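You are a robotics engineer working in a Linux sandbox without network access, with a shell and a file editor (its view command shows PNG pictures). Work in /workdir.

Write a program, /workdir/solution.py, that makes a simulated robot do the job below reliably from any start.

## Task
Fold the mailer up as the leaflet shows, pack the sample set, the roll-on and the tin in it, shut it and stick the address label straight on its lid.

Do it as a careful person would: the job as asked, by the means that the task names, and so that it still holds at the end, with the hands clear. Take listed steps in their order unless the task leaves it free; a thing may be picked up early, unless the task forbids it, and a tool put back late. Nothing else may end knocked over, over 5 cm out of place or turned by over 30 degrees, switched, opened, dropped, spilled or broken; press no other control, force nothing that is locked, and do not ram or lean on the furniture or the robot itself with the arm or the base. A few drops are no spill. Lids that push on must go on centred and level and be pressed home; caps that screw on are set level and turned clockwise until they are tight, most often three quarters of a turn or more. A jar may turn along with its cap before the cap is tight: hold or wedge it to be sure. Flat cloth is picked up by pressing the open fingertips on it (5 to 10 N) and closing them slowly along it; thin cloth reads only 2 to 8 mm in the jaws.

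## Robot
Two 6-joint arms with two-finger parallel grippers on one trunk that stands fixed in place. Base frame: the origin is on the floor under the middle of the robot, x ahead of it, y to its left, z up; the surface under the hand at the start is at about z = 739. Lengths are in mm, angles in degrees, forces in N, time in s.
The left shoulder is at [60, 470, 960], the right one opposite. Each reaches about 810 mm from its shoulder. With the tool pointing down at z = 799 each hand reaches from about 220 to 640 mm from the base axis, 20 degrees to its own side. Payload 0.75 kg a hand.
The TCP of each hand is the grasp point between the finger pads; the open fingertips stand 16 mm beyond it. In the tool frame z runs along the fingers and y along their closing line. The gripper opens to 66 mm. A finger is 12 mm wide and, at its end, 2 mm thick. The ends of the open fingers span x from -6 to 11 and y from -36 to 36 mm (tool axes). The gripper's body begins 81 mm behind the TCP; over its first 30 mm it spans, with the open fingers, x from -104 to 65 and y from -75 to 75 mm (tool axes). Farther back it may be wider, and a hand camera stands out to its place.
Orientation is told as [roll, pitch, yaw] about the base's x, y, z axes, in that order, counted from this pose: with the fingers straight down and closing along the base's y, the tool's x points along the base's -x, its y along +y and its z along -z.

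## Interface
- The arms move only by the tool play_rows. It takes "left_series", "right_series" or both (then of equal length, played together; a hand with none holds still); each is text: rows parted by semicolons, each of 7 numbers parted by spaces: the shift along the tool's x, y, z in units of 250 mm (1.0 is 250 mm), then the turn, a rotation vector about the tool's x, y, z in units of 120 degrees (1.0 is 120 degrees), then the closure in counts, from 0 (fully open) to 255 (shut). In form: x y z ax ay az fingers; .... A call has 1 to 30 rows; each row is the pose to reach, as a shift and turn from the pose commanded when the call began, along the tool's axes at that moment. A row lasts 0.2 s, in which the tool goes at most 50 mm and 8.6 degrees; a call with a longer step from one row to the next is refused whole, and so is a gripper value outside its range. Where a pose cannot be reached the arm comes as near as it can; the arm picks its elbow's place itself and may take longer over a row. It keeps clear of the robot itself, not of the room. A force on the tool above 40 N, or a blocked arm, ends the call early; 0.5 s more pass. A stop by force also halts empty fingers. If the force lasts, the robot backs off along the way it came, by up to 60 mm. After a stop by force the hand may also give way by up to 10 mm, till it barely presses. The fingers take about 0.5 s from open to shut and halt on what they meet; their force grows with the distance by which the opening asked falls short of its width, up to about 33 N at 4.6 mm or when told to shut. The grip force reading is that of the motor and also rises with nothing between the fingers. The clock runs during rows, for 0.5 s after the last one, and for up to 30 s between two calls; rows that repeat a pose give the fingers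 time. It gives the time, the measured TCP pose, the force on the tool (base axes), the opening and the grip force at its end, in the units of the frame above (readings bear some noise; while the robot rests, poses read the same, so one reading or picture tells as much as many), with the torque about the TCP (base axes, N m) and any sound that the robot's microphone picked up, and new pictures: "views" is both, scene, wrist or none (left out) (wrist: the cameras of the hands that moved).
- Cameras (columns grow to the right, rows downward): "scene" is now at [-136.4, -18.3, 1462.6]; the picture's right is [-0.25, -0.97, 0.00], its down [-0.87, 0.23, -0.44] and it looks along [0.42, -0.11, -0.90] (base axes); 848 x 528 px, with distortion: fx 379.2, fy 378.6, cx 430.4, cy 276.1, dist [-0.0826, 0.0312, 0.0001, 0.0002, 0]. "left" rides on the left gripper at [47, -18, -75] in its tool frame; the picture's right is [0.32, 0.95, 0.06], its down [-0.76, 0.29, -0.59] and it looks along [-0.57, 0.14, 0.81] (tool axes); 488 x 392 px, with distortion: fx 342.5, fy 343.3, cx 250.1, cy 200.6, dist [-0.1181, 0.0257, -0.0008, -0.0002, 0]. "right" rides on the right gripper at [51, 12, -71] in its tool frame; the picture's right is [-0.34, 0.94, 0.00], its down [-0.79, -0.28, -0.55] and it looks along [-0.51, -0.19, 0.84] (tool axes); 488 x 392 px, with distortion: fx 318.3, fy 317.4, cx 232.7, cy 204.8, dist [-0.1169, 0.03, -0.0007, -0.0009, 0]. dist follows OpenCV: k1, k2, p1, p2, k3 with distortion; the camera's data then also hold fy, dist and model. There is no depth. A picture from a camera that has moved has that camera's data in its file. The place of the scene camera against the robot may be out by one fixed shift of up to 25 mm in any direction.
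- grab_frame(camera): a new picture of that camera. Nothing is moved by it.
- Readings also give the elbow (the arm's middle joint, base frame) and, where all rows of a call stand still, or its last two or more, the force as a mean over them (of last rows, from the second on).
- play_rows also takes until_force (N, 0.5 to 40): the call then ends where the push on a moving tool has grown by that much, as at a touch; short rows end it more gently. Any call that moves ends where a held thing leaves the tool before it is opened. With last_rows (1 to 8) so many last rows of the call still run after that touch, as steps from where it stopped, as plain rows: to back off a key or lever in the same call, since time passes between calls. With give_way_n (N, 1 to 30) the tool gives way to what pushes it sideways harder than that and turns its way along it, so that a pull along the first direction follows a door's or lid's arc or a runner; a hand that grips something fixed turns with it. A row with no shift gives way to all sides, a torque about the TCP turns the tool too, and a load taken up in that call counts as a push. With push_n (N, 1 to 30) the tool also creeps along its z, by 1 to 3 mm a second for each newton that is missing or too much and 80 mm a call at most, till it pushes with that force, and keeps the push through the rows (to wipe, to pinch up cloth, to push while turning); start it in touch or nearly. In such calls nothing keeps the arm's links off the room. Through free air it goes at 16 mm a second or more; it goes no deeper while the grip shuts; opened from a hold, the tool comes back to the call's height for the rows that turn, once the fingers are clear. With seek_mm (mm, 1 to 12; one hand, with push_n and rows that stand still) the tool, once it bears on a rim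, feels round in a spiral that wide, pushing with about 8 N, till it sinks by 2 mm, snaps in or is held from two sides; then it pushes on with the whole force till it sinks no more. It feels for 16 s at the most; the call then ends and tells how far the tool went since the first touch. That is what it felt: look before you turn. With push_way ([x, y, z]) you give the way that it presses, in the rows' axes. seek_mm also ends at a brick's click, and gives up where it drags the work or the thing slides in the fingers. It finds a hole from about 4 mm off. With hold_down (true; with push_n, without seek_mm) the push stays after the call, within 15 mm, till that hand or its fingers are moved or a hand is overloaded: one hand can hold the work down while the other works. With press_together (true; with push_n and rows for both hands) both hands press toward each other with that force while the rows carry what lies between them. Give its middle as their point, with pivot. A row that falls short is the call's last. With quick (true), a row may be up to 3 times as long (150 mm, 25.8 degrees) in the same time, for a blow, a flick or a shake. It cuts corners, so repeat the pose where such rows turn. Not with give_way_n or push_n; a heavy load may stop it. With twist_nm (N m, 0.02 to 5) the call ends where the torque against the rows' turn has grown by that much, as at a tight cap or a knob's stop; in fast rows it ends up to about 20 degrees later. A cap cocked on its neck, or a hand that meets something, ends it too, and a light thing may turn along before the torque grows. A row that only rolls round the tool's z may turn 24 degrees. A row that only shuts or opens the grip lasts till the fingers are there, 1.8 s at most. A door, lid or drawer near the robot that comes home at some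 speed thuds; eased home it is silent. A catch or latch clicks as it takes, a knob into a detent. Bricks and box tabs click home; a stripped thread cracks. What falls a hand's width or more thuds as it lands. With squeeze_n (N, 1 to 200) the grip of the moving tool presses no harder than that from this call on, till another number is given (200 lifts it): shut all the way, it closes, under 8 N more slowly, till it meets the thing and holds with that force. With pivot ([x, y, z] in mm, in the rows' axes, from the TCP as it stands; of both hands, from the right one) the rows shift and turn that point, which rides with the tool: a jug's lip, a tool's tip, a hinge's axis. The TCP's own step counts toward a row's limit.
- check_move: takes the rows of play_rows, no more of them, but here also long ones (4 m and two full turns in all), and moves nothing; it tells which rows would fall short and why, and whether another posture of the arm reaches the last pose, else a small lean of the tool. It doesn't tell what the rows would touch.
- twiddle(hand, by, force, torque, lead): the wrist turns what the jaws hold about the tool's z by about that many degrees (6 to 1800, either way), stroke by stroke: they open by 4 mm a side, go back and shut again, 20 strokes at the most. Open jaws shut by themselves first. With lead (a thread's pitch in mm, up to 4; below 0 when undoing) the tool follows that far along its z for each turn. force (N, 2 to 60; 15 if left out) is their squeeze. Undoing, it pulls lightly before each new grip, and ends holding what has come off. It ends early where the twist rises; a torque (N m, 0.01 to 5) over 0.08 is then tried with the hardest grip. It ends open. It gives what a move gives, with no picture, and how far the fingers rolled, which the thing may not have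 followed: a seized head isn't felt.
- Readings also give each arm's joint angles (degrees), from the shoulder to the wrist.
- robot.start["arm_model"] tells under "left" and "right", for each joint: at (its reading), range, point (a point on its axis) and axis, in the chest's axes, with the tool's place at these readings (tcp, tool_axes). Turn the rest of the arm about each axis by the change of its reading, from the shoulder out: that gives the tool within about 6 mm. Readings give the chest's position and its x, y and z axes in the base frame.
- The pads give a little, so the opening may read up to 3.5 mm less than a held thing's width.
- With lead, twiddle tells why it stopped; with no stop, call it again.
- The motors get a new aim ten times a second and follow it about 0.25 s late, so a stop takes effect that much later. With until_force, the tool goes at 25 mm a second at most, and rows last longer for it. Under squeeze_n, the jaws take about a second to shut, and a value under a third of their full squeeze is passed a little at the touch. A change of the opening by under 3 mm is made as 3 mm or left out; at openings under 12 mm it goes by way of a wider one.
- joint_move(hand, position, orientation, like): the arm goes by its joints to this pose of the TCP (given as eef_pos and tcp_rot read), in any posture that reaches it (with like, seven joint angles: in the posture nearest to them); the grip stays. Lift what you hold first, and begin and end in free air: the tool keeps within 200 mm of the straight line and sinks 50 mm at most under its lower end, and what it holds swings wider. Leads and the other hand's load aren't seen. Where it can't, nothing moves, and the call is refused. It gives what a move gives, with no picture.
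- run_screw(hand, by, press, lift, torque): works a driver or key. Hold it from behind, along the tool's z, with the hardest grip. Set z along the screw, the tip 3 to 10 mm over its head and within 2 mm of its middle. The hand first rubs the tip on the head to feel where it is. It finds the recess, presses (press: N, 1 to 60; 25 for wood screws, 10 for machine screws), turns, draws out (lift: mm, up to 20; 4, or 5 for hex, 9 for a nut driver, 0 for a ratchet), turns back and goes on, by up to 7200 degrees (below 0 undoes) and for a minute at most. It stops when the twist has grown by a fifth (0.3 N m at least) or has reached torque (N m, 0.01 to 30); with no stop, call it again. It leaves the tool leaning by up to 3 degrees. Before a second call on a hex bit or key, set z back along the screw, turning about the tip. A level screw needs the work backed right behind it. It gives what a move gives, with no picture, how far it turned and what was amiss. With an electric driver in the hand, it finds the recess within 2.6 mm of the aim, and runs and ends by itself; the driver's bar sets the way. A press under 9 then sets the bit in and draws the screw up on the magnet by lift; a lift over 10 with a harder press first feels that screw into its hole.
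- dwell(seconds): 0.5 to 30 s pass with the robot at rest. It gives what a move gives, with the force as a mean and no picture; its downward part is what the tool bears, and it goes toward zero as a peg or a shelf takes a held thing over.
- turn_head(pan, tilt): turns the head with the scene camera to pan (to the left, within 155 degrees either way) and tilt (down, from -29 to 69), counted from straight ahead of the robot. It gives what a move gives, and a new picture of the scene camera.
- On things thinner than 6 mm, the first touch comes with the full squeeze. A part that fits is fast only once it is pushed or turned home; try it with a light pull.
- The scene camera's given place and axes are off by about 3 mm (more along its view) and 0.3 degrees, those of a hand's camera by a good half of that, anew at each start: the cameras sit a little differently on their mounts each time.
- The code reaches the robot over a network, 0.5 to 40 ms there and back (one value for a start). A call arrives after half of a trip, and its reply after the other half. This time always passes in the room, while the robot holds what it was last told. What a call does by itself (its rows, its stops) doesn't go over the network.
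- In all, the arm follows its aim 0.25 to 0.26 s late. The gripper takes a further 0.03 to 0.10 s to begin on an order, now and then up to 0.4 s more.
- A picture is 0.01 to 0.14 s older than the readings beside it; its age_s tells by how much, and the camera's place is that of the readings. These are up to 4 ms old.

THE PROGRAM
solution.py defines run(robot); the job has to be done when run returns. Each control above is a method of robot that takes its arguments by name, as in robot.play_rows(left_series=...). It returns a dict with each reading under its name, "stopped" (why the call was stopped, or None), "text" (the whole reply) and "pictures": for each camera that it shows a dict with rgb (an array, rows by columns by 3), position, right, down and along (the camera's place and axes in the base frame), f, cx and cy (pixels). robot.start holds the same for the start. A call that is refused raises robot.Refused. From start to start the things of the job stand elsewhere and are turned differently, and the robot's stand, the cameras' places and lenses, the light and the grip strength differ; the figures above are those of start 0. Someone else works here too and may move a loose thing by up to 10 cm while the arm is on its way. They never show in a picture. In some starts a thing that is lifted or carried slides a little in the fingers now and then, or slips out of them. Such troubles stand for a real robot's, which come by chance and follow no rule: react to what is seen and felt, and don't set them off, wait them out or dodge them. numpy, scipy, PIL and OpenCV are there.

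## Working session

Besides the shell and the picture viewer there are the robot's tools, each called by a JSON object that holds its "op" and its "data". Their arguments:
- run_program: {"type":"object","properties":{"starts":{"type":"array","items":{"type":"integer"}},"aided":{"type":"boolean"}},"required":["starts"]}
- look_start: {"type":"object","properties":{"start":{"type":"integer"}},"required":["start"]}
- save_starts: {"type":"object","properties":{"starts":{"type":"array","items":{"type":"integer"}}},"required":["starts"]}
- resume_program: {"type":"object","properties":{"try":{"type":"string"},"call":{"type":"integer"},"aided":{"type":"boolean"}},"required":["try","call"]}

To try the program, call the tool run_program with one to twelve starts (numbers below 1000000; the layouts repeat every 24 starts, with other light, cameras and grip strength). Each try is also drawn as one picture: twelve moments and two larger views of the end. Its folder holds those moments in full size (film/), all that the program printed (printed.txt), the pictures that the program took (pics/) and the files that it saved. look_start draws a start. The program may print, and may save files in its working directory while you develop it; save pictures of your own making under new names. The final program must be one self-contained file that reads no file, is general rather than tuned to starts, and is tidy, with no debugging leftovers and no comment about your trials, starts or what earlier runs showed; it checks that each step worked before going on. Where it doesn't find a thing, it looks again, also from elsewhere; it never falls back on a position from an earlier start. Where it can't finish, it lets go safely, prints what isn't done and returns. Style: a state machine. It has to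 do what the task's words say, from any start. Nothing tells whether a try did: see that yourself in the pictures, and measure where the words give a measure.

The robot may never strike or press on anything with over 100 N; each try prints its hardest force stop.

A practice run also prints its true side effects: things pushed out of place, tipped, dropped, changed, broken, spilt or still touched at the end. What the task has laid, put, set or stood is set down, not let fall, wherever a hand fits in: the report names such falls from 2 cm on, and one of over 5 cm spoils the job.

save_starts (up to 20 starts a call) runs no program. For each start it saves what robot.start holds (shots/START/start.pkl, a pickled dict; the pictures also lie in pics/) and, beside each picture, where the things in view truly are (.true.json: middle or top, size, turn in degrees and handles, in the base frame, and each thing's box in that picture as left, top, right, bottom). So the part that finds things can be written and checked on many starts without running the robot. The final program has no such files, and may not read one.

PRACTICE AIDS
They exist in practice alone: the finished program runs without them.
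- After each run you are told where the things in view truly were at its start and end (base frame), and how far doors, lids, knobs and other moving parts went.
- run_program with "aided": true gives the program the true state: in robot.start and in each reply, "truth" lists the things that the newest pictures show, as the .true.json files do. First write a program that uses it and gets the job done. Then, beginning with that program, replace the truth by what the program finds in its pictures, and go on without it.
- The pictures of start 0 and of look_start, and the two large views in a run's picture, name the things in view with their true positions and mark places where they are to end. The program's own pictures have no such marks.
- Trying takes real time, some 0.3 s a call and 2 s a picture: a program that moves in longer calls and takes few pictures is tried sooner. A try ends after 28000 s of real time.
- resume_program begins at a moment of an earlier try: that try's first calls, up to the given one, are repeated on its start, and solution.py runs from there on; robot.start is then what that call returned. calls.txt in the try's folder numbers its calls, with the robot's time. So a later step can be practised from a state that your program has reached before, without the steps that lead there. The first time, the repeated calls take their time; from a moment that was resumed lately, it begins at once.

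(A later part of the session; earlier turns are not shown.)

```bash
cd /workdir/dev; cat > t34.py <<'EOF'
# side wall evolution per run
import re,glob,sys
for f in sorted(sum((glob.glob('/workdir/runs/%s*/out.txt'%r) for r in sys.argv[1:]),[])):
    v={}; side=None; o=[]
    for l in open(f,errors='ignore'):
        m=re.match(r'## \d+ \S+ (\w+)',l)
        if m:
            if o: print(f.split('/')[3].replace('_start','/'),side,*o)
            side={'ROLL_RIGHT_SIDE':'r','ROLL_LEFT_SIDE':'l'}.get(m[1]); o=[]; c={}
        m=re.match(r'  \d+ \S+ (\w+):',l)
        if not m: continue
        v.update(re.findall(r' ([lr](?:ow|wt|iw)):(-?\d+)',l))
        if not side: continue
        k=c[m[1]]=c.get(m[1],0)+1; t='%s/%s'%(v.get(side+'wt',0),v.get(side+'iw',0))
        tag={('raise_side',8):'up',('roll_side',3):'| ride %s/'%v.get(side+'ow'),('roll_side',4):'',('roll_side',5):'',('latch_side',1):'| open',('latch_side',3):'clamp',('latch_side',4):'',('latch_side',7):'p',('latch_side',11):'p',('latch_side',15):'p',('seat_side',2):'seat'}.get((m[1],k))
        if tag is not None: o.append(tag+t+'L'*('left tool' in l))
        if 'click' in l: o.append('*')
    if o: print(f.split('/')[3].replace('_start','/'),side,*o)
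EOF
python3 t34.py 061 062
```

```text
061/1 r up87/12 | ride 82/74/43 75/77L 93/71 | open84/72 clamp70/110 74/105 * p81/100 p82/97
061/1 l up89/10 | ride 81/78/36 74/75 92/72 | open84/72 clamp70/110 69/110 p80/100 * p80/99
061/2 r up72/28 | ride 85/75/48 83/76L 89/76 | open85/74 clamp69/111 69/108 p81/100 * p80/99
061/2 l up86/10 | ride 82/76/40 70/79L 91/73 | open82/74 clamp70/111 70/108 p81/100 * p80/99
061/3 r up87/10 | ride 84/76/42 75/84L 90/76 | open81/75 clamp69/111 70/108 * p81/100 p80/99
061/3 l up5/5 | ride 80/86/21 50/105L 78/93 | open75/82 clamp70/110 70/108 p82/99 * p81/98
061/6 r up66/41 | ride 85/70/57 69/85 78/91 | open72/84 clamp69/111 65/106 p73/107 p75/105 p78/102 *
061/6 r * | ride 90/91/89 95/85L 95/86L | open93/86 clamp93/88 92/88 p92/88 p91/90 p90/90
061/6 l up90/10 | ride 81/83/27 71/76 92/72 | open87/70 clamp70/110 69/109 * p82/99 p82/98
062/0 r up82/17 | ride 83/74/44 68/91L 83/83 | open78/80 clamp70/110 69/110 p80/100 * seat94/86
062/0 l up86/10 | ride 80/84/25 68/80L 90/76 | open82/76 clamp70/110 69/109 * p82/99 seat94/86
062/10 r up86/12 | ride 82/82/28 77/75 88/76 | open84/73 clamp69/111 70/108 * p81/100 seat95/85
062/10 l up88/10 | ride 83/74/44 81/70L 97/66 | open89/68 clamp70/110 70/106 * p81/99 seat95/86
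062/11 r up88/12 | ride 81/84/26 65/91L 82/86 | open79/78 clamp70/110 69/110 * p80/100 seat94/86
062/11 l up90/10 | ride 80/81/29 69/79 90/75 | open84/72 clamp70/110 69/109 * p80/100 seat94/86
062/4 r up86/10 | ride 84/75/45 81/66 98/65 | open92/65 clamp70/110 76/104 * p81/99 seat94/86
062/4 l up86/10 | ride 80/90/15 71/77 90/74 | open84/72 clamp70/110 70/107 p80/100 * seat94/86
062/5 r up65/36 | ride 85/70/54 72/86L 80/88 | open74/84 clamp69/111 67/103 p73/107 p77/103 p78/102 * seat94/86
062/5 l up88/10 | ride 78/91/14 56/100L 86/80 | open79/77 clamp69/111 70/108 * p81/99 seat94/86
062/7 r up86/10 | ride 84/73/47 78/71 93/70 | open91/67 clamp70/110 70/108 * p81/99 seat95/86
062/7 l up87/10 | ride 81/79/33 77/70 94/70 | open89/68 clamp69/111 70/108 * p81/99 seat93/87
062/8 r up90/10 | ride 83/74/45 81/76L 93/71 | open88/70 clamp70/110 69/109 * p81/100 seat94/86
062/8 l up91/10 | ride 80/82/27 70/86L 91/73 | open83/73 clamp70/110 69/110 * p81/100 seat94/86
062/9 r up62/36 | ride 83/66/56 58/100L 71/103 | open63/94 clamp68/112 62/109 p67/113 p69/111 p66/114 seat31/85 *
062/9 r | ride 75/31/86 3/116 -2/121 | open29/125 clamp58/121 48/123 p60/119 p60/119 p60/119 seat25/93 *
062/9 r | ride 75/24/93 24/94 -7/124 | open27/126 clamp59/121 48/122 p60/119 p63/117 p61/119 seat26/92 *
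```

```bash
cd /workdir; wc -l dev/src/*.py; ls
```

```text
   148 dev/src/10_core.py
   146 dev/src/15_pictures.py
   160 dev/src/20_mailer.py
   275 dev/src/30_motion.py
   260 dev/src/40_finding.py
   169 dev/src/50_eyes.py
   484 dev/src/60_hands.py
   319 dev/src/70_carrying.py
   260 dev/src/80_job.py
  2221 total
dev
pics
runs
shots
solution.py
start0
```

```bash
cd /workdir; cat dev/src/80_job.py
```

```text
# ---------------------------------------------------------------- the job

State = Enum("State", "MEASURE SURVEY LAY_OUT START_BACK_WALL MOVE_UP START_FRONT_WALL FOLD_FRONT_WALL "
                      "FOLD_RIGHT_EARS ROLL_RIGHT_SIDE FOLD_LEFT_EARS ROLL_LEFT_SIDE PACK FOLD_LID_FLAPS SHUT "
                      "PEEL_LABEL STICK_LABEL SMOOTH_LABEL DONE GIVE_UP")
PARTS = {"folding the mailer": State.ROLL_LEFT_SIDE, "packing the goods": State.PACK, "shutting the lid": State.SHUT,
         "sticking the label on": State.SMOOTH_LABEL}
TRIES = 5
MOST_VISITS = 16
LEFT_SIDE_PLACE = spot(385, -10)
PACKING_PLACE = spot(379, -7)


class Job:
    """The state machine. Each state's method does what is still missing of its step, checks it and names the next state."""

    def __init__(self, rig, eyes):
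        self.rig, self.eyes = rig, eyes
        self.folding, self.carrying, self.labelling = (work(rig, eyes) for work in (Folding, Carrying, Labelling))
        self.state = State.MEASURE
        self.visits, self.failures, self.tab_clicks = Counter(), Counter(), Counter()

    def run(self):
        while self.state not in (State.DONE, State.GIVE_UP):
            reached = self.state
            self.step()
        if self.state == State.GIVE_UP:
            self.let_go(SIDES)
            print("Not done:", ", ".join(part for part, last in PARTS.items() if reached.value <= last.value))

    def step(self):
        state = self.state
        self.visits[state] += 1
        try:
            self.state = getattr(self, state.name.lower())()
        except Trouble as trouble:
            print(f"{state.name}: {trouble}")
            self.failures[state] += 1
            self.let_go(side for side, arm in self.rig.arms.items() if not arm.hold)
        if self.failures[state] >= TRIES or self.visits[self.state] >= MOST_VISITS:
            self.state = State.GIVE_UP

    def let_go(self, sides):
        for side in sides:
            try:
                self.folding.release(side)
            except Trouble as trouble:
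                print(f"letting go: {trouble}")

    def fold(self, name):
        return self.eyes.mailer.folds[name]

    def check_fold(self, name, least, most=180):
        check(least <= self.fold(name) <= most, f"the {name} stands at {self.fold(name):.0f} degrees")

    def check_shut(self):
        self.check_fold("lid", 87)
        check(self.eyes.mailer.tucked_in(), "the tuck flap is outside the front wall")

    def lies_at(self, place, distance=14, angle=5):
        return np.all(np.less(gap(self.eyes.mailer.place, place), (distance, angle)))

    def places(self):
        """Where the mailer is to lie while it is flat, while its walls are raised, and while its right side is rolled."""
        feeder = replace(LABEL, size=vec(142, 120), place=self.eyes.label.place @ spot(31, 0)).edges()[0]
        edge = self.eyes.table_edge[1, 3]
        flat = spot(min(305, -apply(inverse(self.eyes.leaflet), (322, -65, 0))[1]), min(-65, max(edge - 340, feeder[:, 1].max() + 160)))
        beside_feeder = (feeder[:, 1] + np.interp(feeder[:, 0], (385, 420), (375, 295))).max()
        return flat, spot(395, min(40, edge - 175)), spot(398, max(40, beside_feeder))

    def slide(self, place):
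        for _ in range(3):
            if not self.lies_at(place):
                self.folding.slide_blank(place)
        check(self.lies_at(place), "the blank has not followed the fingers")

    def measure(self):
        for side in SIDES:
            self.eyes.clear_view(side)
        self.eyes.find_blank()
        self.eyes.calibrate_arms()
        return State.SURVEY

    def survey(self):
        self.eyes.survey_table()
        return State.LAY_OUT

    def lay_out(self):
        """Parks the goods, one at a time, and slides the blank square in front of the robot."""
        self.eyes.observe()
        self.eyes.review_goods()
        flat, *later = self.places()
        blank = [panel.outline for panel in PANELS.values()]
        low_parts = [rectangle(225, 330) - (17, 0), rectangle(120, 500)]
        wanted = swept(blank + [rectangle(70, 400) + (95, 0)], flat, flat) + swept(low_parts, flat, *later, LEFT_SIDE_PLACE)
        square = self.lies_at(flat)
        moves = self.carrying.plan_parking(wanted if square else swept(blank, self.eyes.mailer.place, flat), wanted)
        if moves:
            self.carrying.park(*moves[0])
        elif square:
            return State.START_BACK_WALL
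        else:
            self.slide(flat)
        return State.LAY_OUT

    def start_back_wall(self):
        if self.fold("left back ear") < 9:
            self.folding.hold_down("right", (48, -20, CARD), attitude(-90), 26)
            self.folding.crank_back_ear()
            self.check_fold("left back ear", 9)
        self.folding.hold_down("right", (-10, -20, CARD), attitude(-90), 20)
        self.folding.lift_back_wall()
        self.check_fold("back wall", 30)
        return State.MOVE_UP

    def move_up(self):
        self.slide(self.places()[1])
        return State.START_FRONT_WALL

    def start_front_wall(self):
        self.folding.lift_front_wall()
        self.check_fold("front wall", 14)
        return State.FOLD_FRONT_WALL

    def fold_front_wall(self):
        self.folding.hold_down("left", (-5, 162, CARD), attitude(90, 18, 90), 20, FULL_OPENING)
        self.folding.fold_front_wall(152)
        self.check_fold("front wall", 78, 102)
        return State.FOLD_RIGHT_EARS

    def hold_back_wall(self):
        """Sees to it that the left hand holds the back wall upright, with room for the right hand beside the mailer."""
        if self.rig.arms["left"].hold == Hold.BACK_WALL and self.fold("back wall") < 80:
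            self.folding.release("left")
        if self.rig.arms["left"].hold != Hold.BACK_WALL:
            self.folding.hold_down("right", (-22, -55, CARD), attitude(-90), 20)
            self.folding.hold_back_wall()
            self.folding.release("right")
            self.folding.slide_held("left", self.places()[2])
            self.check_fold("back wall", 80)

    def hold_front_wall(self):
        if self.rig.arms["right"].hold != Hold.FRONT_WALL:
            self.folding.hold_front_wall()

    def fold_ears(self, side):
        for end, motion in (("back", self.folding.roll_back_ear), ("front", self.folding.twist_front_ear)):
            if self.fold(f"{side} {end} ear") < 68:
                motion(side, 155)
                self.check_fold(f"{side} {end} ear", 68)

    def roll_side(self, side):
        outer = side + " outer wall"
        if self.failures[self.state]:
            self.eyes.observe(None, outer, side + " wall top", outer)
        if self.fold(outer) < 25:
            self.folding.raise_side(side)
            self.check_fold(outer, 25)
        if self.fold(outer) < 82 or not self.tab_clicks[side]:
            clicks = self.rig.clicks
            try:
                self.folding.roll_side(side, LEFT_SIDE_PLACE)
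                if self.rig.clicks == clicks:
                    self.folding.latch_side(side)
                self.folding.seat_side(side)
            finally:
                self.tab_clicks[side] += self.rig.clicks - clicks
        check(self.tab_clicks[side], f"the {side} tabs have not clicked in")
        self.check_fold(outer, 82)

    def fold_right_ears(self):
        self.hold_back_wall()
        self.fold_ears("right")
        return State.ROLL_RIGHT_SIDE

    def roll_right_side(self):
        self.hold_back_wall()
        self.roll_side("right")
        return State.FOLD_LEFT_EARS

    def fold_left_ears(self):
        self.hold_front_wall()
        self.fold_ears("left")
        return State.ROLL_LEFT_SIDE

    def roll_left_side(self):
        self.hold_front_wall()
        self.roll_side("left")
        return State.PACK

    def put_in_place(self, distance, angle):
        """Slides the open mailer back within reach of both hands if it has strayed too far."""
        self.eyes.observe()
        if not self.lies_at(PACKING_PLACE, distance, angle):
            self.folding.release("left")
            self.hold_front_wall()
            self.folding.slide_held("right", PACKING_PLACE)

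    def pack(self):
        def effort(name):
            solid = self.eyes.goods[name]
            graspable = self.carrying.choose_grasp(name, solid, PACKING_RAKES, lambda *_: [])
            return not graspable, np.linalg.norm(solid.place[:2, 3] - self.rig.arms["left"].shoulder)

        self.put_in_place(18, 7)
        self.folding.release("right")
        self.eyes.review_goods()
        self.eyes.note_packed()
        if self.eyes.goods:
            self.carrying.pack(min(self.eyes.goods, key=effort))
        return State.PACK if self.eyes.goods else State.FOLD_LID_FLAPS

    def fold_lid_flaps(self):
        self.put_in_place(14, 5)
        for side in SIDES:
            wing = side + " lid wing"
            if self.fold(wing) < 86:
                self.folding.hold_wall_top(OTHER[side])
                if self.fold(wing) < 55:
                    self.folding.twist_wing(side, 134)
                    self.check_fold(wing, 55)
                self.folding.roll_wing(side, 157 + 3 * min(2, self.failures[self.state]))
                self.check_fold(wing, 86)
        self.folding.hold_wall_top("left")
        self.folding.twist_tuck(100)
        self.check_fold("tuck flap", 40)
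        return State.SHUT

    def shut(self):
        self.eyes.observe(None, "lid", "tuck flap", "lid")
        if self.fold("lid") < 66 or not self.eyes.mailer.tucked_in():
            self.folding.hold_wall_top("left")
            self.folding.tuck_in()
            self.folding.release("left")
        self.folding.press_lid()
        self.check_shut()
        return State.PEEL_LABEL

    def peel_label(self):
        self.eyes.clear_view("right")
        self.eyes.label = self.eyes.seek("label", LABEL, LABEL_AREA, "right")
        self.labelling.peel()
        return State.STICK_LABEL

    def stick_label(self):
        if self.rig.arms["right"].hold != Hold.LABEL:
            return State.SMOOTH_LABEL if self.labelling.laid else State.PEEL_LABEL
        self.labelling.stick()
        return State.SMOOTH_LABEL

    def smooth_label(self):
        place = self.labelling.smooth()
        self.check_shut()
        check(abs(heading(place[:3, 0])) < 6, "the label is not straight")
        return State.DONE


def run(robot):
    rig = Rig(robot)
    Job(rig, Eyes(rig)).run()
```

```bash
cd /workdir; cat dev/src/60_hands.py
```

```text
# ---------------------------------------------------------------- handwork on the mailer

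CREASE_STIFFNESS = 0.024
SETTING_TIME = 8
FULL_SQUEEZE = 200
RIDING_LEAN = 69
HOLDING_FORCE = {Hold.BACK_WALL: 11, Hold.FRONT_WALL: 18}


def spring_force(name, fold, rest, radius):
    """About how hard a panel pushes back, at this distance from its crease."""
    return CREASE_STIFFNESS * PANELS[name].width * np.clip(fold - rest, 0, 8 + 0.4 * fold) / radius


def set_after(fold):
    """About where a crease comes to rest after it has been held at this fold."""
    return 0.68 * (fold - 19)


def on_face(mailer, name, point, axes, gap=0.0):
    """The shut fingertips against the outer face of a panel, at a point of the blank. The axes are in the mailer's frame."""
    frame, axes = mailer.frame(name), mailer.place[:3, :3] @ axes
    bulge = np.abs(frame[:3, 2] @ axes) @ (6, 2, 0)
    return fingertip_at(apply(frame, (*point, -bulge - gap)), axes)


def astride(way, frame, gap):
    """Keeps the leading fingertip of this way where it is, and opens the jaws till the other is behind a panel."""
    axes, tip = way.pose[:3, :3], apply(way.pose, (0, 0, FINGERTIP))
    slope = axes[:, 1] @ frame[:3, 2]
    opening = np.clip((apply(inverse(frame), tip)[2] + gap) / abs(slope), 0, FULL_OPENING)
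    return fingertip_at(tip, axes, opening, np.sign(slope)).pushing(way.push)


def pinching(mailer, name, point, spin, opening=0.0, skew=0.0):
    """The fingers on both faces of a panel, pointing at its crease, with their ends on a point of the blank."""
    axes = turn("z", skew) @ attitude(spin, 90, heading(PANELS[name].outward))
    return fingertip_at((*point, CARD / 2), axes, opening).carried(mailer.frame(name))


class Hands:
    """Comings, goings and holds of the hands. Ways are drawn up in the mailer's frame."""

    def __init__(self, rig, eyes):
        self.rig = rig
        self.arms = rig.arms
        self.eyes = eyes

    @property
    def mailer(self):
        return self.eyes.mailer

    def tip(self, point, axes, opening=0.0, finger=0):
        return fingertip_at(point, axes, opening, finger).carried(self.mailer.place)

    def reaching(self, side, point, spin, veer=0.0):
        """Tool axes for a fingertip at this point of the table: leant toward the shoulder as far as the reach asks."""
        back = self.arms[side].shoulder - point[:2]
        return attitude(spin, np.interp(np.linalg.norm(back), (540, 690), (0, 50)), heading(back) + veer)

    def station(self, side, way):
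        """The same attitude at the hand's waiting place, where it has room to turn."""
        return Way(pose((350, np.clip(self.mailer.place[1, 3], -60, 60) + SIDES[side] * 280, 230), way.pose[:3, :3]), way.opening)

    def round_lid(self, side, way):
        """Out to the side from a way, from where the station can be reached without meeting the upright lid."""
        s, (_, y, z) = SIDES[side], way.pose[:3, 3]
        return way.shifted((0, s * max(0, 270 - s * (y - np.clip(self.mailer.place[1, 3], -60, 60))), max(0, 130 - z)))

    def prepare(self, side, *ways):
        if self.arms[side].hold:
            self.release(side)
        self.rig.swing(side, [self.station(side, ways[0]), *ways])

    def approach(self, side, plan, *loose):
        """Takes the hand to the first way of a plan (lists of ways), looks from there and draws the plan up afresh."""
        ways = sum(plan(), [])
        self.prepare(side, *ways)
        self.rig.move(side, ways[0])
        self.eyes.observe(side, *loose)
        check(gap(plan()[0][0].pose, ways[0].pose)[0] < 50, "the mailer is no longer as it was")
        return plan()

    def leave(self, side, *ways, looking_at=None):
        """Follows these ways, looks how the folds that are named (with the angles hoped for) stand, and goes to the station."""
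        arm, station = self.arms[side], self.station(side, ways[-1])
        self.rig.move(side, *ways)
        if looking_at:
            self.eyes.expect(looking_at)
            self.eyes.observe(side, *looking_at)
        if arm.room(arm.q, [arm.aim, station]) > 0:
            self.rig.move(side, station)
        else:
            self.rig.swing(side, [station])

    def release(self, side):
        """Unloads a hand, opens it unless it only presses, and takes it away."""
        arm = self.arms[side]
        hold, arm.hold = arm.hold, None
        way = Way(arm.pose, arm.aim.opening)
        if gap(way.pose, self.station(side, way).pose)[0] < 30:
            return
        free = way if hold == Hold.PRESS else way.opened(max(way.opening, arm.opening + 16))
        self.rig.move(side, way, free, squeeze_n=FULL_SQUEEZE)
        clear = np.clip(200 - way.pose[2, 3], 0, 110)
        away = free.raised(clear) if way.pose[2, 2] < -0.85 else free.withdrawn(0.8 * clear)
        self.leave(side, away, self.round_lid(side, away))

    def hold_down(self, side, point, axes, force, opening=0.0):
        def plan():
            return [[self.tip(point, axes, opening).raised(height) for height in (110, 0)]]

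        self.touch_down({side: self.approach(side, plan)[0][-1]}, force)
        self.arms[side].hold = Hold.PRESS

    def touch_down(self, ways, force, height=110):
        """Sets the fingertips down and presses from where they have come to rest."""
        self.rig.move_both({side: [*map(way.raised, (height, 12, 4, 1.5)), way.raised(1.5).pushing((0, 0, -5))] for side, way in ways.items()})
        self.rig.move_both({side: [Way(self.arms[side].pose, way.opening).pushing((0, 0, -force))] for side, way in ways.items()})

    def drag(self, sides, start, goal):
        """Slides what these hands press on or grip from one place on the table to another."""
        paths = {}
        for side in sides:
            ways = [self.arms[side].aim.carried(blend(start, goal, t) @ inverse(start)) for t in np.linspace(0, 1, 7)]
            paths[side] = [b.pushing((0, 0, -6) + 2.5 * unit(b.pose[:3, 3] - a.pose[:3, 3])) for a, b in zip(ways, ways[1:])]
        self.rig.move_both(paths, speed=50)


class Folding(Hands):
    """The motions that fold the mailer."""

    def slide_blank(self, goal):
        """Slides the blank over the table with a fingertip of each hand."""
        holds = {}
        for side, s in SIDES.items():
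            on_wall, on_ear = apply(self.mailer.place, [(30, s * 150, CARD), (100, s * 125, CARD)])
            point = on_wall if on_wall[0] > 290 else on_ear
            holds[side] = fingertip_at(point, self.reaching(side, point, heading(self.mailer.place[:3, 0])))
            self.prepare(side, holds[side], holds[side].carried(goal @ inverse(self.mailer.place)))
        self.touch_down(holds, 6)
        self.drag(SIDES, self.mailer.place, goal)
        self.eyes.mailer = self.mailer.moved(goal)
        self.rig.move_both({side: [arm.aim.raised(5), arm.aim.raised(100), self.station(side, arm.aim)] for side, arm in self.arms.items()})
        self.eyes.observe()

    def slide_held(self, side, goal):
        """Slides the mailer with the hand that holds it."""
        self.drag([side], self.mailer.place, goal)
        self.bear_down(side)
        self.eyes.mailer = self.mailer.moved(goal)
        self.eyes.observe()

    def flap_finger(self, name, along, spin, rake=0.0):
        """Gives the ways of the outer open finger at a flap's free edge: by fold, distance beyond the edge and lean."""
        panel = PANELS[name]
        finger = int(np.sign(attitude(spin)[:, 1] @ panel.outward))

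        def way(fold, beyond, lean=12, opening=FULL_OPENING):
            point = apply(panel.swing(fold), (*panel.point(along, panel.length + beyond), 0))
            return self.tip(point, attitude(spin, lean, heading(panel.outward)) @ turn("y", -rake), opening, finger)

        return way

    def crank_back_ear(self, far=50):
        """Lifts the flat left back ear off the table by friction on its free edge, so that it keeps a slight fold."""
        name = "left back ear"
        finger, arm = self.flap_finger(name, 76, 0), self.arms["left"]

        def inward(fold):
            return unit(finger(fold, 0).pose[:3, 3] - finger(fold, 1).pose[:3, 3])

        self.approach("left", lambda: [[finger(0, 8).raised(110), finger(0, 8)]])
        self.rig.move("left", *map(finger(0, 8).raised, (60, 10, 3)), finger(0, 8).raised(1).pushing((0, 0, -4)))
        table = 1 + arm.lag[2]
        against = finger(0, -4).raised(table)
        self.rig.move("left", finger(0, 8).raised(table), against, against, against.pushing(3 * inward(0)), speed=15)
        shift = arm.pose[:3, 3] - finger(0, 0).pose[:3, 3]
        self.rig.move("left", *(finger(fold, 0).shifted(shift).pushing(10 * inward(fold)) for fold in (0, 0, *steps(0, far, 9))), speed=100)
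        self.rig.move("left", finger(far, 12), finger(25, 14), speed=100)
        self.leave("left", arm.aim.raised(80), looking_at={name: 18})

    def lift_back_wall(self, far=80):
        """Slips a finger under the cranked left back ear, pinches the ear and lifts the back wall by it."""
        wall, ear = "back wall", "left back ear"
        finger = self.flap_finger(ear, 102, 0, 8)

        def grip(fold, bend, lifting):
            mailer = self.mailer.folded({wall: fold, ear: bend})
            force = lifting * spring_force(wall, fold, 0, 90) * mailer.frame(wall)[:3, 2]
            return pinching(mailer, ear, (106, 122), 0, 0, -22).pushing(force)

        def plan():
            rest = self.mailer.folds[wall] * (self.mailer.folds[wall] > 4)
            swing = self.mailer.place @ PANELS[wall].swing(rest) @ inverse(self.mailer.place)
            under = [finger(fold, beyond, 40).carried(swing) for fold, beyond in ((8, 14), (5, 6), (5, -7), (17, -14), (32, -22), (48, -28))]
            return ([under[0].raised(90), *under], [grip(fold, 51 - (fold - rest) / 3, True) for fold in steps(rest, far, 6)],
                    [grip(fold, 28, False) for fold in steps(far - 6, far - 38, 10)])

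        under, lift, lower = self.approach("left", plan)
        self.rig.move("left", *under[:2])
        self.rig.move("left", *under[1:], lift[0].opened(8), lift[0], speed=50)
        self.rig.move("left", *lift, speed=80)
        self.rig.wait(SETTING_TIME)
        self.rig.move("left", *lower, lower[-1].opened(20), speed=80)
        self.leave("left", lower[-1].opened(20).withdrawn(70), looking_at={wall: set_after(far), ear: 27})

    def lift_front_wall(self, far=58):
        """Rocks the blank by its back wall, so that a finger gets under the front wall, and bends that wall up."""
        name, axes = "front wall", attitude(90, 18, 90)
        finger = self.flap_finger(name, 25, 90, 20)

        def rocking(degrees):
            point = apply(PANELS["back wall"].swing(self.mailer.folds["back wall"] - degrees), (118, 50, CARD + 2))
            return self.tip(point, axes, FULL_OPENING, -1)

        def under(fold, force):
            return finger(fold, -11, 18).pushing(force * self.mailer.place[:3, :3] @ (cos(fold / 2), 0, sin(fold / 2)))

        self.approach("right", lambda: [[finger(11, 9, 18).raised(110), finger(11, 9, 18)]])
        self.approach("left", lambda: [[rocking(0).shifted((-40, 60, 70)), rocking(0)]], "back wall")
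        self.rig.move("right", finger(11, 9, 18))
        self.rig.move("left", rocking(-20), rocking(0), rocking(13), speed=60)
        self.rig.move("right", under(11, 0), speed=40)
        self.rig.move("left", rocking(0), rocking(-10), speed=25)
        floor = self.tip((28, 50, CARD + 2), axes)
        self.rig.move_both({"left": [floor.raised(40), floor.raised(12), floor, floor.pushing((0, 0, -10)), floor.pushing((0, 0, -20))],
                            "right": [*(under(11, force) for force in (0, 0, 1.5, 3)), *(under(fold, 3.5) for fold in steps(11, far, 6))]}, 80)
        self.arms["left"].hold = Hold.PRESS
        self.rig.wait(SETTING_TIME / 2)
        self.leave("right", under(30, 0), finger(15, 9, 18), finger(15, 9, 18).raised(90), looking_at={name: set_after(far)})

    def fold_front_wall(self, far):
        name = "front wall"
        finger = self.flap_finger(name, 25, 90, 20)

        def over(fold, rest):
            beyond, lean = (np.interp(fold, (rest - 6, rest + 25, rest + 60, 160), values) for values in ((-1, -6, -12, -12), (13, 15, 20, 35)))
            force = spring_force(name, fold, 0, 71 + beyond) * self.mailer.folded({name: max(fold, 60)}).frame(name)[:3, 2]
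            return finger(fold, beyond, lean, np.interp(fold, (60, 110), (66, 30))).pushing(force)

        def plan():
            rest = self.mailer.folds[name]
            start = finger(rest - 8, 8, 13)
            return [start.raised(110), start], [over(fold, rest) for fold in steps(rest - 8, far, 6)]

        down, ways = self.approach("right", plan)
        self.rig.move("right", *down)
        self.rig.move("right", *ways, speed=80)
        self.rig.wait(SETTING_TIME)
        back = [finger(fold, -12, 25, 30) for fold in steps(far, 75, 10)]
        self.leave("right", *back, back[-1].raised(70), looking_at={name: set_after(far - 5), "right front ear": -11, "left front ear": -11})

    def behind_back_wall(self, fold, gap=0.0):
        """The left hand's jaws round the back wall's edge, with the rear finger on the wall."""
        axes = turn("x", np.interp(fold, (28, 70), (25, 0))) @ turn("z", np.interp(fold, (28, 90), (-11, -15))) @ attitude(0, 90, 90)
        along, depth, opening = (np.interp(fold, (45, 85), values) for values in ((116, 121), (12, 25), (50, 14)))
        return fingertip_at((along, 95 - depth, -gap), axes, opening, 1).carried(self.mailer.folded({"back wall": fold}).frame("back wall"))

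    def hold_back_wall(self, upright=92):
        """Raises the back wall with a finger of the left hand behind it, and shuts the jaws on it."""
        def plan():
            rest = self.mailer.folds["back wall"]
            start, folds = self.behind_back_wall(rest, 6), steps(rest, upright, 6)
            return [start.withdrawn(90), start], [way.pushing(-spring_force("back wall", fold, rest, 57) * way.pose[:3, 1])
                                                  for fold, way in zip(folds, map(self.behind_back_wall, folds))]

        near, lift = self.approach("left", plan, "back wall")
        shut = Way(lift[-1].pose @ pose((0, (lift[-1].opening - CARD) / 2, 0)), 0, lift[-1].push)
        self.rig.move("left", *near)
        self.rig.move("left", *lift, shut, shut, speed=80)
        self.arms["left"].hold = Hold.BACK_WALL
        self.bear_down("left")
        self.eyes.expect({"back wall": 90, "left back ear": 4})

    def release(self, side):
        """A back wall that no side wall holds up yet is lowered till it rests."""
        if self.arms[side].hold != Hold.BACK_WALL or self.mailer.folds["right outer wall"] > 80:
            super().release(side)
            return
        rest = self.behind_back_wall(set_after(90), 8)
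        self.arms[side].hold = None
        self.rig.move(side, *map(self.behind_back_wall, steps(90, set_after(90), 6)), rest, speed=80)
        self.leave(side, rest.withdrawn(90), looking_at={"back wall": set_after(90)})

    def hold_front_wall(self):
        def grip(fold, opening):
            return pinching(self.mailer.folded({"front wall": fold}), "front wall", (-104, -50), -90, opening, 22)

        def plan():
            near = grip(self.mailer.folds["front wall"], 26)
            return [near.withdrawn(90), near], [grip(89, 12), grip(89, 0), grip(89, 0)]

        near, shut = self.approach("right", plan)
        self.rig.move("right", *near, *shut)
        self.arms["right"].hold = Hold.FRONT_WALL
        self.bear_down("right")

    def bear_down(self, side):
        """Presses the mailer on the table by the wall that this hand grips."""
        arm = self.arms[side]
        if arm.opening < CARD / 4:
            arm.hold = None
            raise Trouble(f"the {side} hand has no hold of the wall")
        self.rig.move(side, Way(arm.pose).pushing((0, 0, -HOLDING_FORCE[arm.hold])))

    def roll_in(self, side, name, along, far):
        """One finger folds a back ear or a wing in while the other comes to back the upright panel that it hangs on."""
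        s = SIDES[side]

        def way(fold, gap=0.0):
            mailer, radius = self.mailer.folded({name: fold}), np.interp(fold, (20, 60, 120), (44, 40, 32))
            spin, lean, toward = (np.interp(fold, (0, 90), values) for values in ((-66, -84), (54, 63), (62, 84)))
            force = spring_force(name, fold, self.mailer.folds[name], radius) * mailer.frame(name)[:3, 2] * (gap == 0)
            wall = mailer.frame(PANELS[name].parent)
            force -= min(0, force @ wall[:3, 2]) * wall[:3, 2]
            leading = on_face(mailer, name, PANELS[name].point(along, radius), attitude(s * spin, lean, s * toward), gap)
            return astride(leading.pushing(force), wall, np.interp(fold, (30, 80, 110, 135), (0, 9, 9, 0)) + gap)

        def plan():
            rest = self.mailer.folds[name]
            return [way(rest, 10).withdrawn(60), way(rest, 10)], [way(fold) for fold in steps(rest, far, 7)]

        near, over = self.approach(side, plan, name)
        self.rig.move(side, *near)
        self.rig.move(side, *over, speed=80)
        self.rig.wait(SETTING_TIME)
        self.leave(side, way(120, 4), way(100, 4), way(90, 10), way(90, 10).withdrawn(80), looking_at={name: set_after(far - 4)})

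    def roll_back_ear(self, side, far):
        self.roll_in(side, side + " back ear", 104, far)

    def roll_wing(self, side, far):
        self.roll_in(side, side + " lid wing", 198, far)

    def twist(self, side, name, point, spin, skew, far):
        """Takes a flap by its faces, turns it well over, and lets go where it will come to rest."""
        def grip(fold, opening=0.0):
            rest, wall = self.mailer.folds[name], self.mailer.folds["front wall"]
            mailer = self.mailer.folded({name: fold, "front wall": np.interp(fold, (rest, rest + 30), (wall, min(wall, 88)))})
            return pinching(mailer, name, point, spin, opening, skew)

        def plan():
            rest = self.mailer.folds[name]
            return [grip(rest, 32).withdrawn(75), grip(rest, 32)], [grip(fold) for fold in steps(rest, far, 6.5)]

        near, over = self.approach(side, plan, name)
        self.rig.move(side, *near, over[0], *over)
        self.rig.wait(SETTING_TIME)
        back = min(far - 35, 90)
        free = grip(back - 6, 28)
        self.leave(side, *map(grip, steps(far, back, 6.5)), free, free.withdrawn(80), looking_at={name: set_after(far - 4)})

    def twist_front_ear(self, side, far):
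        self.twist(side, side + " front ear", (-107, SIDES[side] * 133), 0, SIDES[side] * 104, far)

    def twist_wing(self, side, far):
        self.twist(side, side + " lid wing", (203, SIDES[side] * 131), 0, SIDES[side] * -60, far)

    def twist_tuck(self, far):
        self.twist("right", "tuck flap", (284, -66), 90, -70, far)

    def side_finger(self, side, finger, v, z, lean, opening):
        """A fingertip (the inner one +1, the outer one -1) at a side wall, the jaws closing across the wall.

        The tool is never quite upright, which would take the forearm's roll to its limit."""
        s, short = SIDES[side], max(0, self.arms[side].offsets[3] + 0.5)
        rake = np.interp(v, (100, 200), (0, 6)) + np.interp(lean, (0, 25), (-11 - 0.8 * short, 0))
        return self.tip((-35, s * v, z), attitude(180, max(lean, short / 2), s * 90) @ turn("y", rake), opening, s * finger)

    def raise_side(self, side, tilt=5):
        """The other hand tilts the mailer, so that a finger gets under this side wall and bends it up and over."""
        holder, outer, top = self.arms[OTHER[side]], side + " outer wall", side + " wall top"

        def finger(v, z, lean=35):
            return self.side_finger(side, -1, v, z, lean, FULL_OPENING)

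        def under(fold, gap=0.0):
            """From 90 degrees on, the outer wall stands and the rest bends over its top."""
            v, z = 71 * vec(cos(min(fold, 90)), sin(min(fold, 90))) + 58 * vec(cos(fold), sin(fold)) + (98.3, 1.5)
            return finger(v + (1.5 + gap) * sin(fold), z - (1.5 + gap) * cos(fold))

        self.approach(side, lambda: [[finger(260, 120, 25), finger(260, 8, 25), under(90), under(185)]])
        level, edge = holder.aim, self.mailer.place @ spot(0, -SIDES[side] * 99)
        self.rig.move(side, finger(260, 8, 25))
        self.rig.move(holder.side, level.carried(edge @ pose(axes=turn("x", SIDES[side] * tilt)) @ inverse(edge)).pushing((0, 0, -2)), speed=10)
        self.rig.move(side, finger(241, 5, 27), finger(234, 12, 28), finger(228, 28, 30), speed=50)
        self.rig.move(holder.side, level, speed=10)
        self.rig.move(side, *map(under, steps(22, 185, 12)), speed=90)
        self.rig.wait(SETTING_TIME)
        self.rig.move(side, *map(under, steps(175, 130, 15)), finger(125, 122), finger(170, 105), finger(215, 125))
        self.eyes.expect({outer: set_after(90), top: 35, side + " inner wall": 15})
        self.eyes.observe(side, outer, top, outer)

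    def riding(self, side, lean, share=1.0):
        """The inner finger's pad on the inner edge of a side wall's top, with a share of the force that creases it."""
        depth, slack, inward = (np.interp(lean, (0, RIDING_LEAN), values) for values in ((20, 7), (0, 3.5), (0, 9)))
        way = self.side_finger(side, 1, 90.5 - depth * sin(lean), 74 - depth * cos(lean), lean, (9.3 + slack + depth * sin(lean)) / cos(lean))
        return way.pushing(share * self.mailer.place[:3, :3] @ (0, -SIDES[side] * inward, -np.interp(lean, (0, 50), (8, 21))))

    def roll_side(self, side, goal):
        """Rolls a raised side wall up over the ears, creases its top and rolls on; half way, the mailer is slid to the goal."""
        arm, riding = self.arms[side], partial(self.riding, side)
        up = [self.side_finger(side, 1, *key) for key in ((225, 140, 42, 0), (225, 36, 42, 0), (180, 40, 42, 0), (163, 62, 50, 15),
                                                          (135, 83, 60, 35), (100, 92, 68, 55), (86, 86, RIDING_LEAN, 58))]
        if arm.room(arm.q, [arm.aim, *up, riding(0)]) < 1:
            self.prepare(side, *up, riding(0))
        self.rig.move(side, *up[:2])
        self.rig.move(side, *up[1:], *(riding(RIDING_LEAN, share) for share in steps(0, 1, 0.125)), speed=70)
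        self.rig.wait(SETTING_TIME)
        self.rig.move(side, *map(riding, steps(RIDING_LEAN, 35, 9)), riding(35, 0.4), speed=70)
        if gap(self.mailer.place, goal)[0] > 20:
            self.drag(SIDES, self.mailer.place, goal)
            self.bear_down(OTHER[side])
            self.eyes.mailer = self.mailer.moved(goal)
        self.rig.move(side, *map(riding, steps(35, 0, 9)), speed=70)
        self.eyes.expect({f"{side} {name}": 90 for name in ("outer wall", "wall top", "front ear", "back ear")} | {side + " inner wall": 65})
        self.eyes.observe()

    def latch_side(self, side):
        """Squeezes the inner wall's foot out to its slots and works the wall down till the tabs click in."""
        arm, clicks = self.arms[side], self.rig.clicks

        def clamp(z, opening):
            return self.side_finger(side, -1, 99.8, z, 0, opening)

        self.rig.move(side, clamp(60, 22), clamp(40, 30), clamp(12, 38), speed=50)
        self.rig.move(side, clamp(13, 20), clamp(15, 9), clamp(16, 9).opened(0), speed=15)
        self.rig.wait(SETTING_TIME / 2)
        self.rig.move(side, clamp(15, 11).opened(16), clamp(35, 11).opened(16), speed=40)
        for squeeze in (15, 10, 7):
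            if self.rig.clicks == clicks:
                self.rig.move(side, clamp(35, 11).opened(16), clamp(35, 9).opened(0), squeeze_n=squeeze)
                for force in (20, 28):
                    self.rig.move(side, Way(arm.pose).pushing((0, 0, -force)), speed=40)
                self.rig.move(side, Way(arm.pose), Way(arm.pose, 16), squeeze_n=FULL_SQUEEZE)

    def seat_side(self, side):
        """Presses a side wall's top down till the tabs are fully home, and lets go of the wall."""
        lift = [self.side_finger(side, 1, *key) for key in ((86, 80, 0, 20), (86, 84, 35, 35), (86, 82, RIDING_LEAN, 58))]
        self.rig.move(side, *lift, *(self.riding(side, RIDING_LEAN, share) for share in steps(0, 1, 0.125)), speed=70)
        self.rig.wait(SETTING_TIME / 2)
        self.eyes.expect({side + " wall top": 86, side + " inner wall": 94})
        away = [self.side_finger(side, 1, *key) for key in ((95, 105, 50, 58), (110, 140, 25, 58))]
        self.leave(side, lift[-1], *away, looking_at={side + " outer wall": 90})

    def hold_wall_top(self, side):
        s = SIDES[side]
        if not self.arms[side].hold:
            self.hold_down(side, (-30, s * 89.5, 78), attitude(-s * 90, 35, s * 90), 16, 30)

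    def lid_axes(self, fold):
        return turn("y", np.interp(fold, (0, 55), (0, -20))) @ attitude(90, 40, -90)

    def on_lid(self, fold):
        way = on_face(self.mailer.folded({"lid": fold}), "lid", (208, -35), self.lid_axes(fold))
        return Way(way.pose @ pose((0, FULL_OPENING / 2, 0)), FULL_OPENING)

    def tuck_in(self):
        """With one finger on the tuck flap and one behind the lid, leads the flap in behind the front wall."""
        def fork(lid, tuck, gap=0.0):
            mailer = self.mailer.folded({"lid": lid, "tuck flap": tuck})
            leading = on_face(mailer, "tuck flap", (284, -35), self.lid_axes(lid), gap)
            return astride(leading, mailer.frame("lid"), np.interp(tuck, (70, 100), (8, 1)) + gap)

        def plan():
            lid, tuck = self.mailer.folds["lid"], self.mailer.folds["tuck flap"]
            keys = np.array([(lid, tuck), (np.clip(lid, 25, 46), max(tuck, 80)), (45, 104), (51, 121), (61, 121), (67, 108)])
            above = fork(lid, tuck, 10)
            return ([above.withdrawn(60).shifted((0, -80, 0)), above.withdrawn(50), above],
                    [fork(*(a + (b - a) * t)) for a, b in zip(keys, keys[1:]) for t in (1 / 3, 2 / 3, 1)], [self.on_lid(92)])

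        near, lead, _ = self.approach("right", plan, "tuck flap")
        self.rig.move("right", *near)
        self.rig.move("right", *lead, self.on_lid(69), self.on_lid(72), speed=60)

    def press_lid(self):
        if gap(self.arms["right"].pose, self.on_lid(72).pose)[0] > 30:
            self.approach("right", lambda: [[self.on_lid(72).raised(60), self.on_lid(92)]])
        level = 181 - self.mailer.folds["back wall"]
        self.rig.move("right", *map(self.on_lid, steps(72, level, 5)), self.on_lid(level).pushing((0, 0, -6)), speed=60)
        self.rig.wait(SETTING_TIME)
        self.eyes.expect({"left lid wing": 90, "right lid wing": 90})
        self.leave("right", self.on_lid(level).raised(80), looking_at={"lid": 91, "tuck flap": 89})
```

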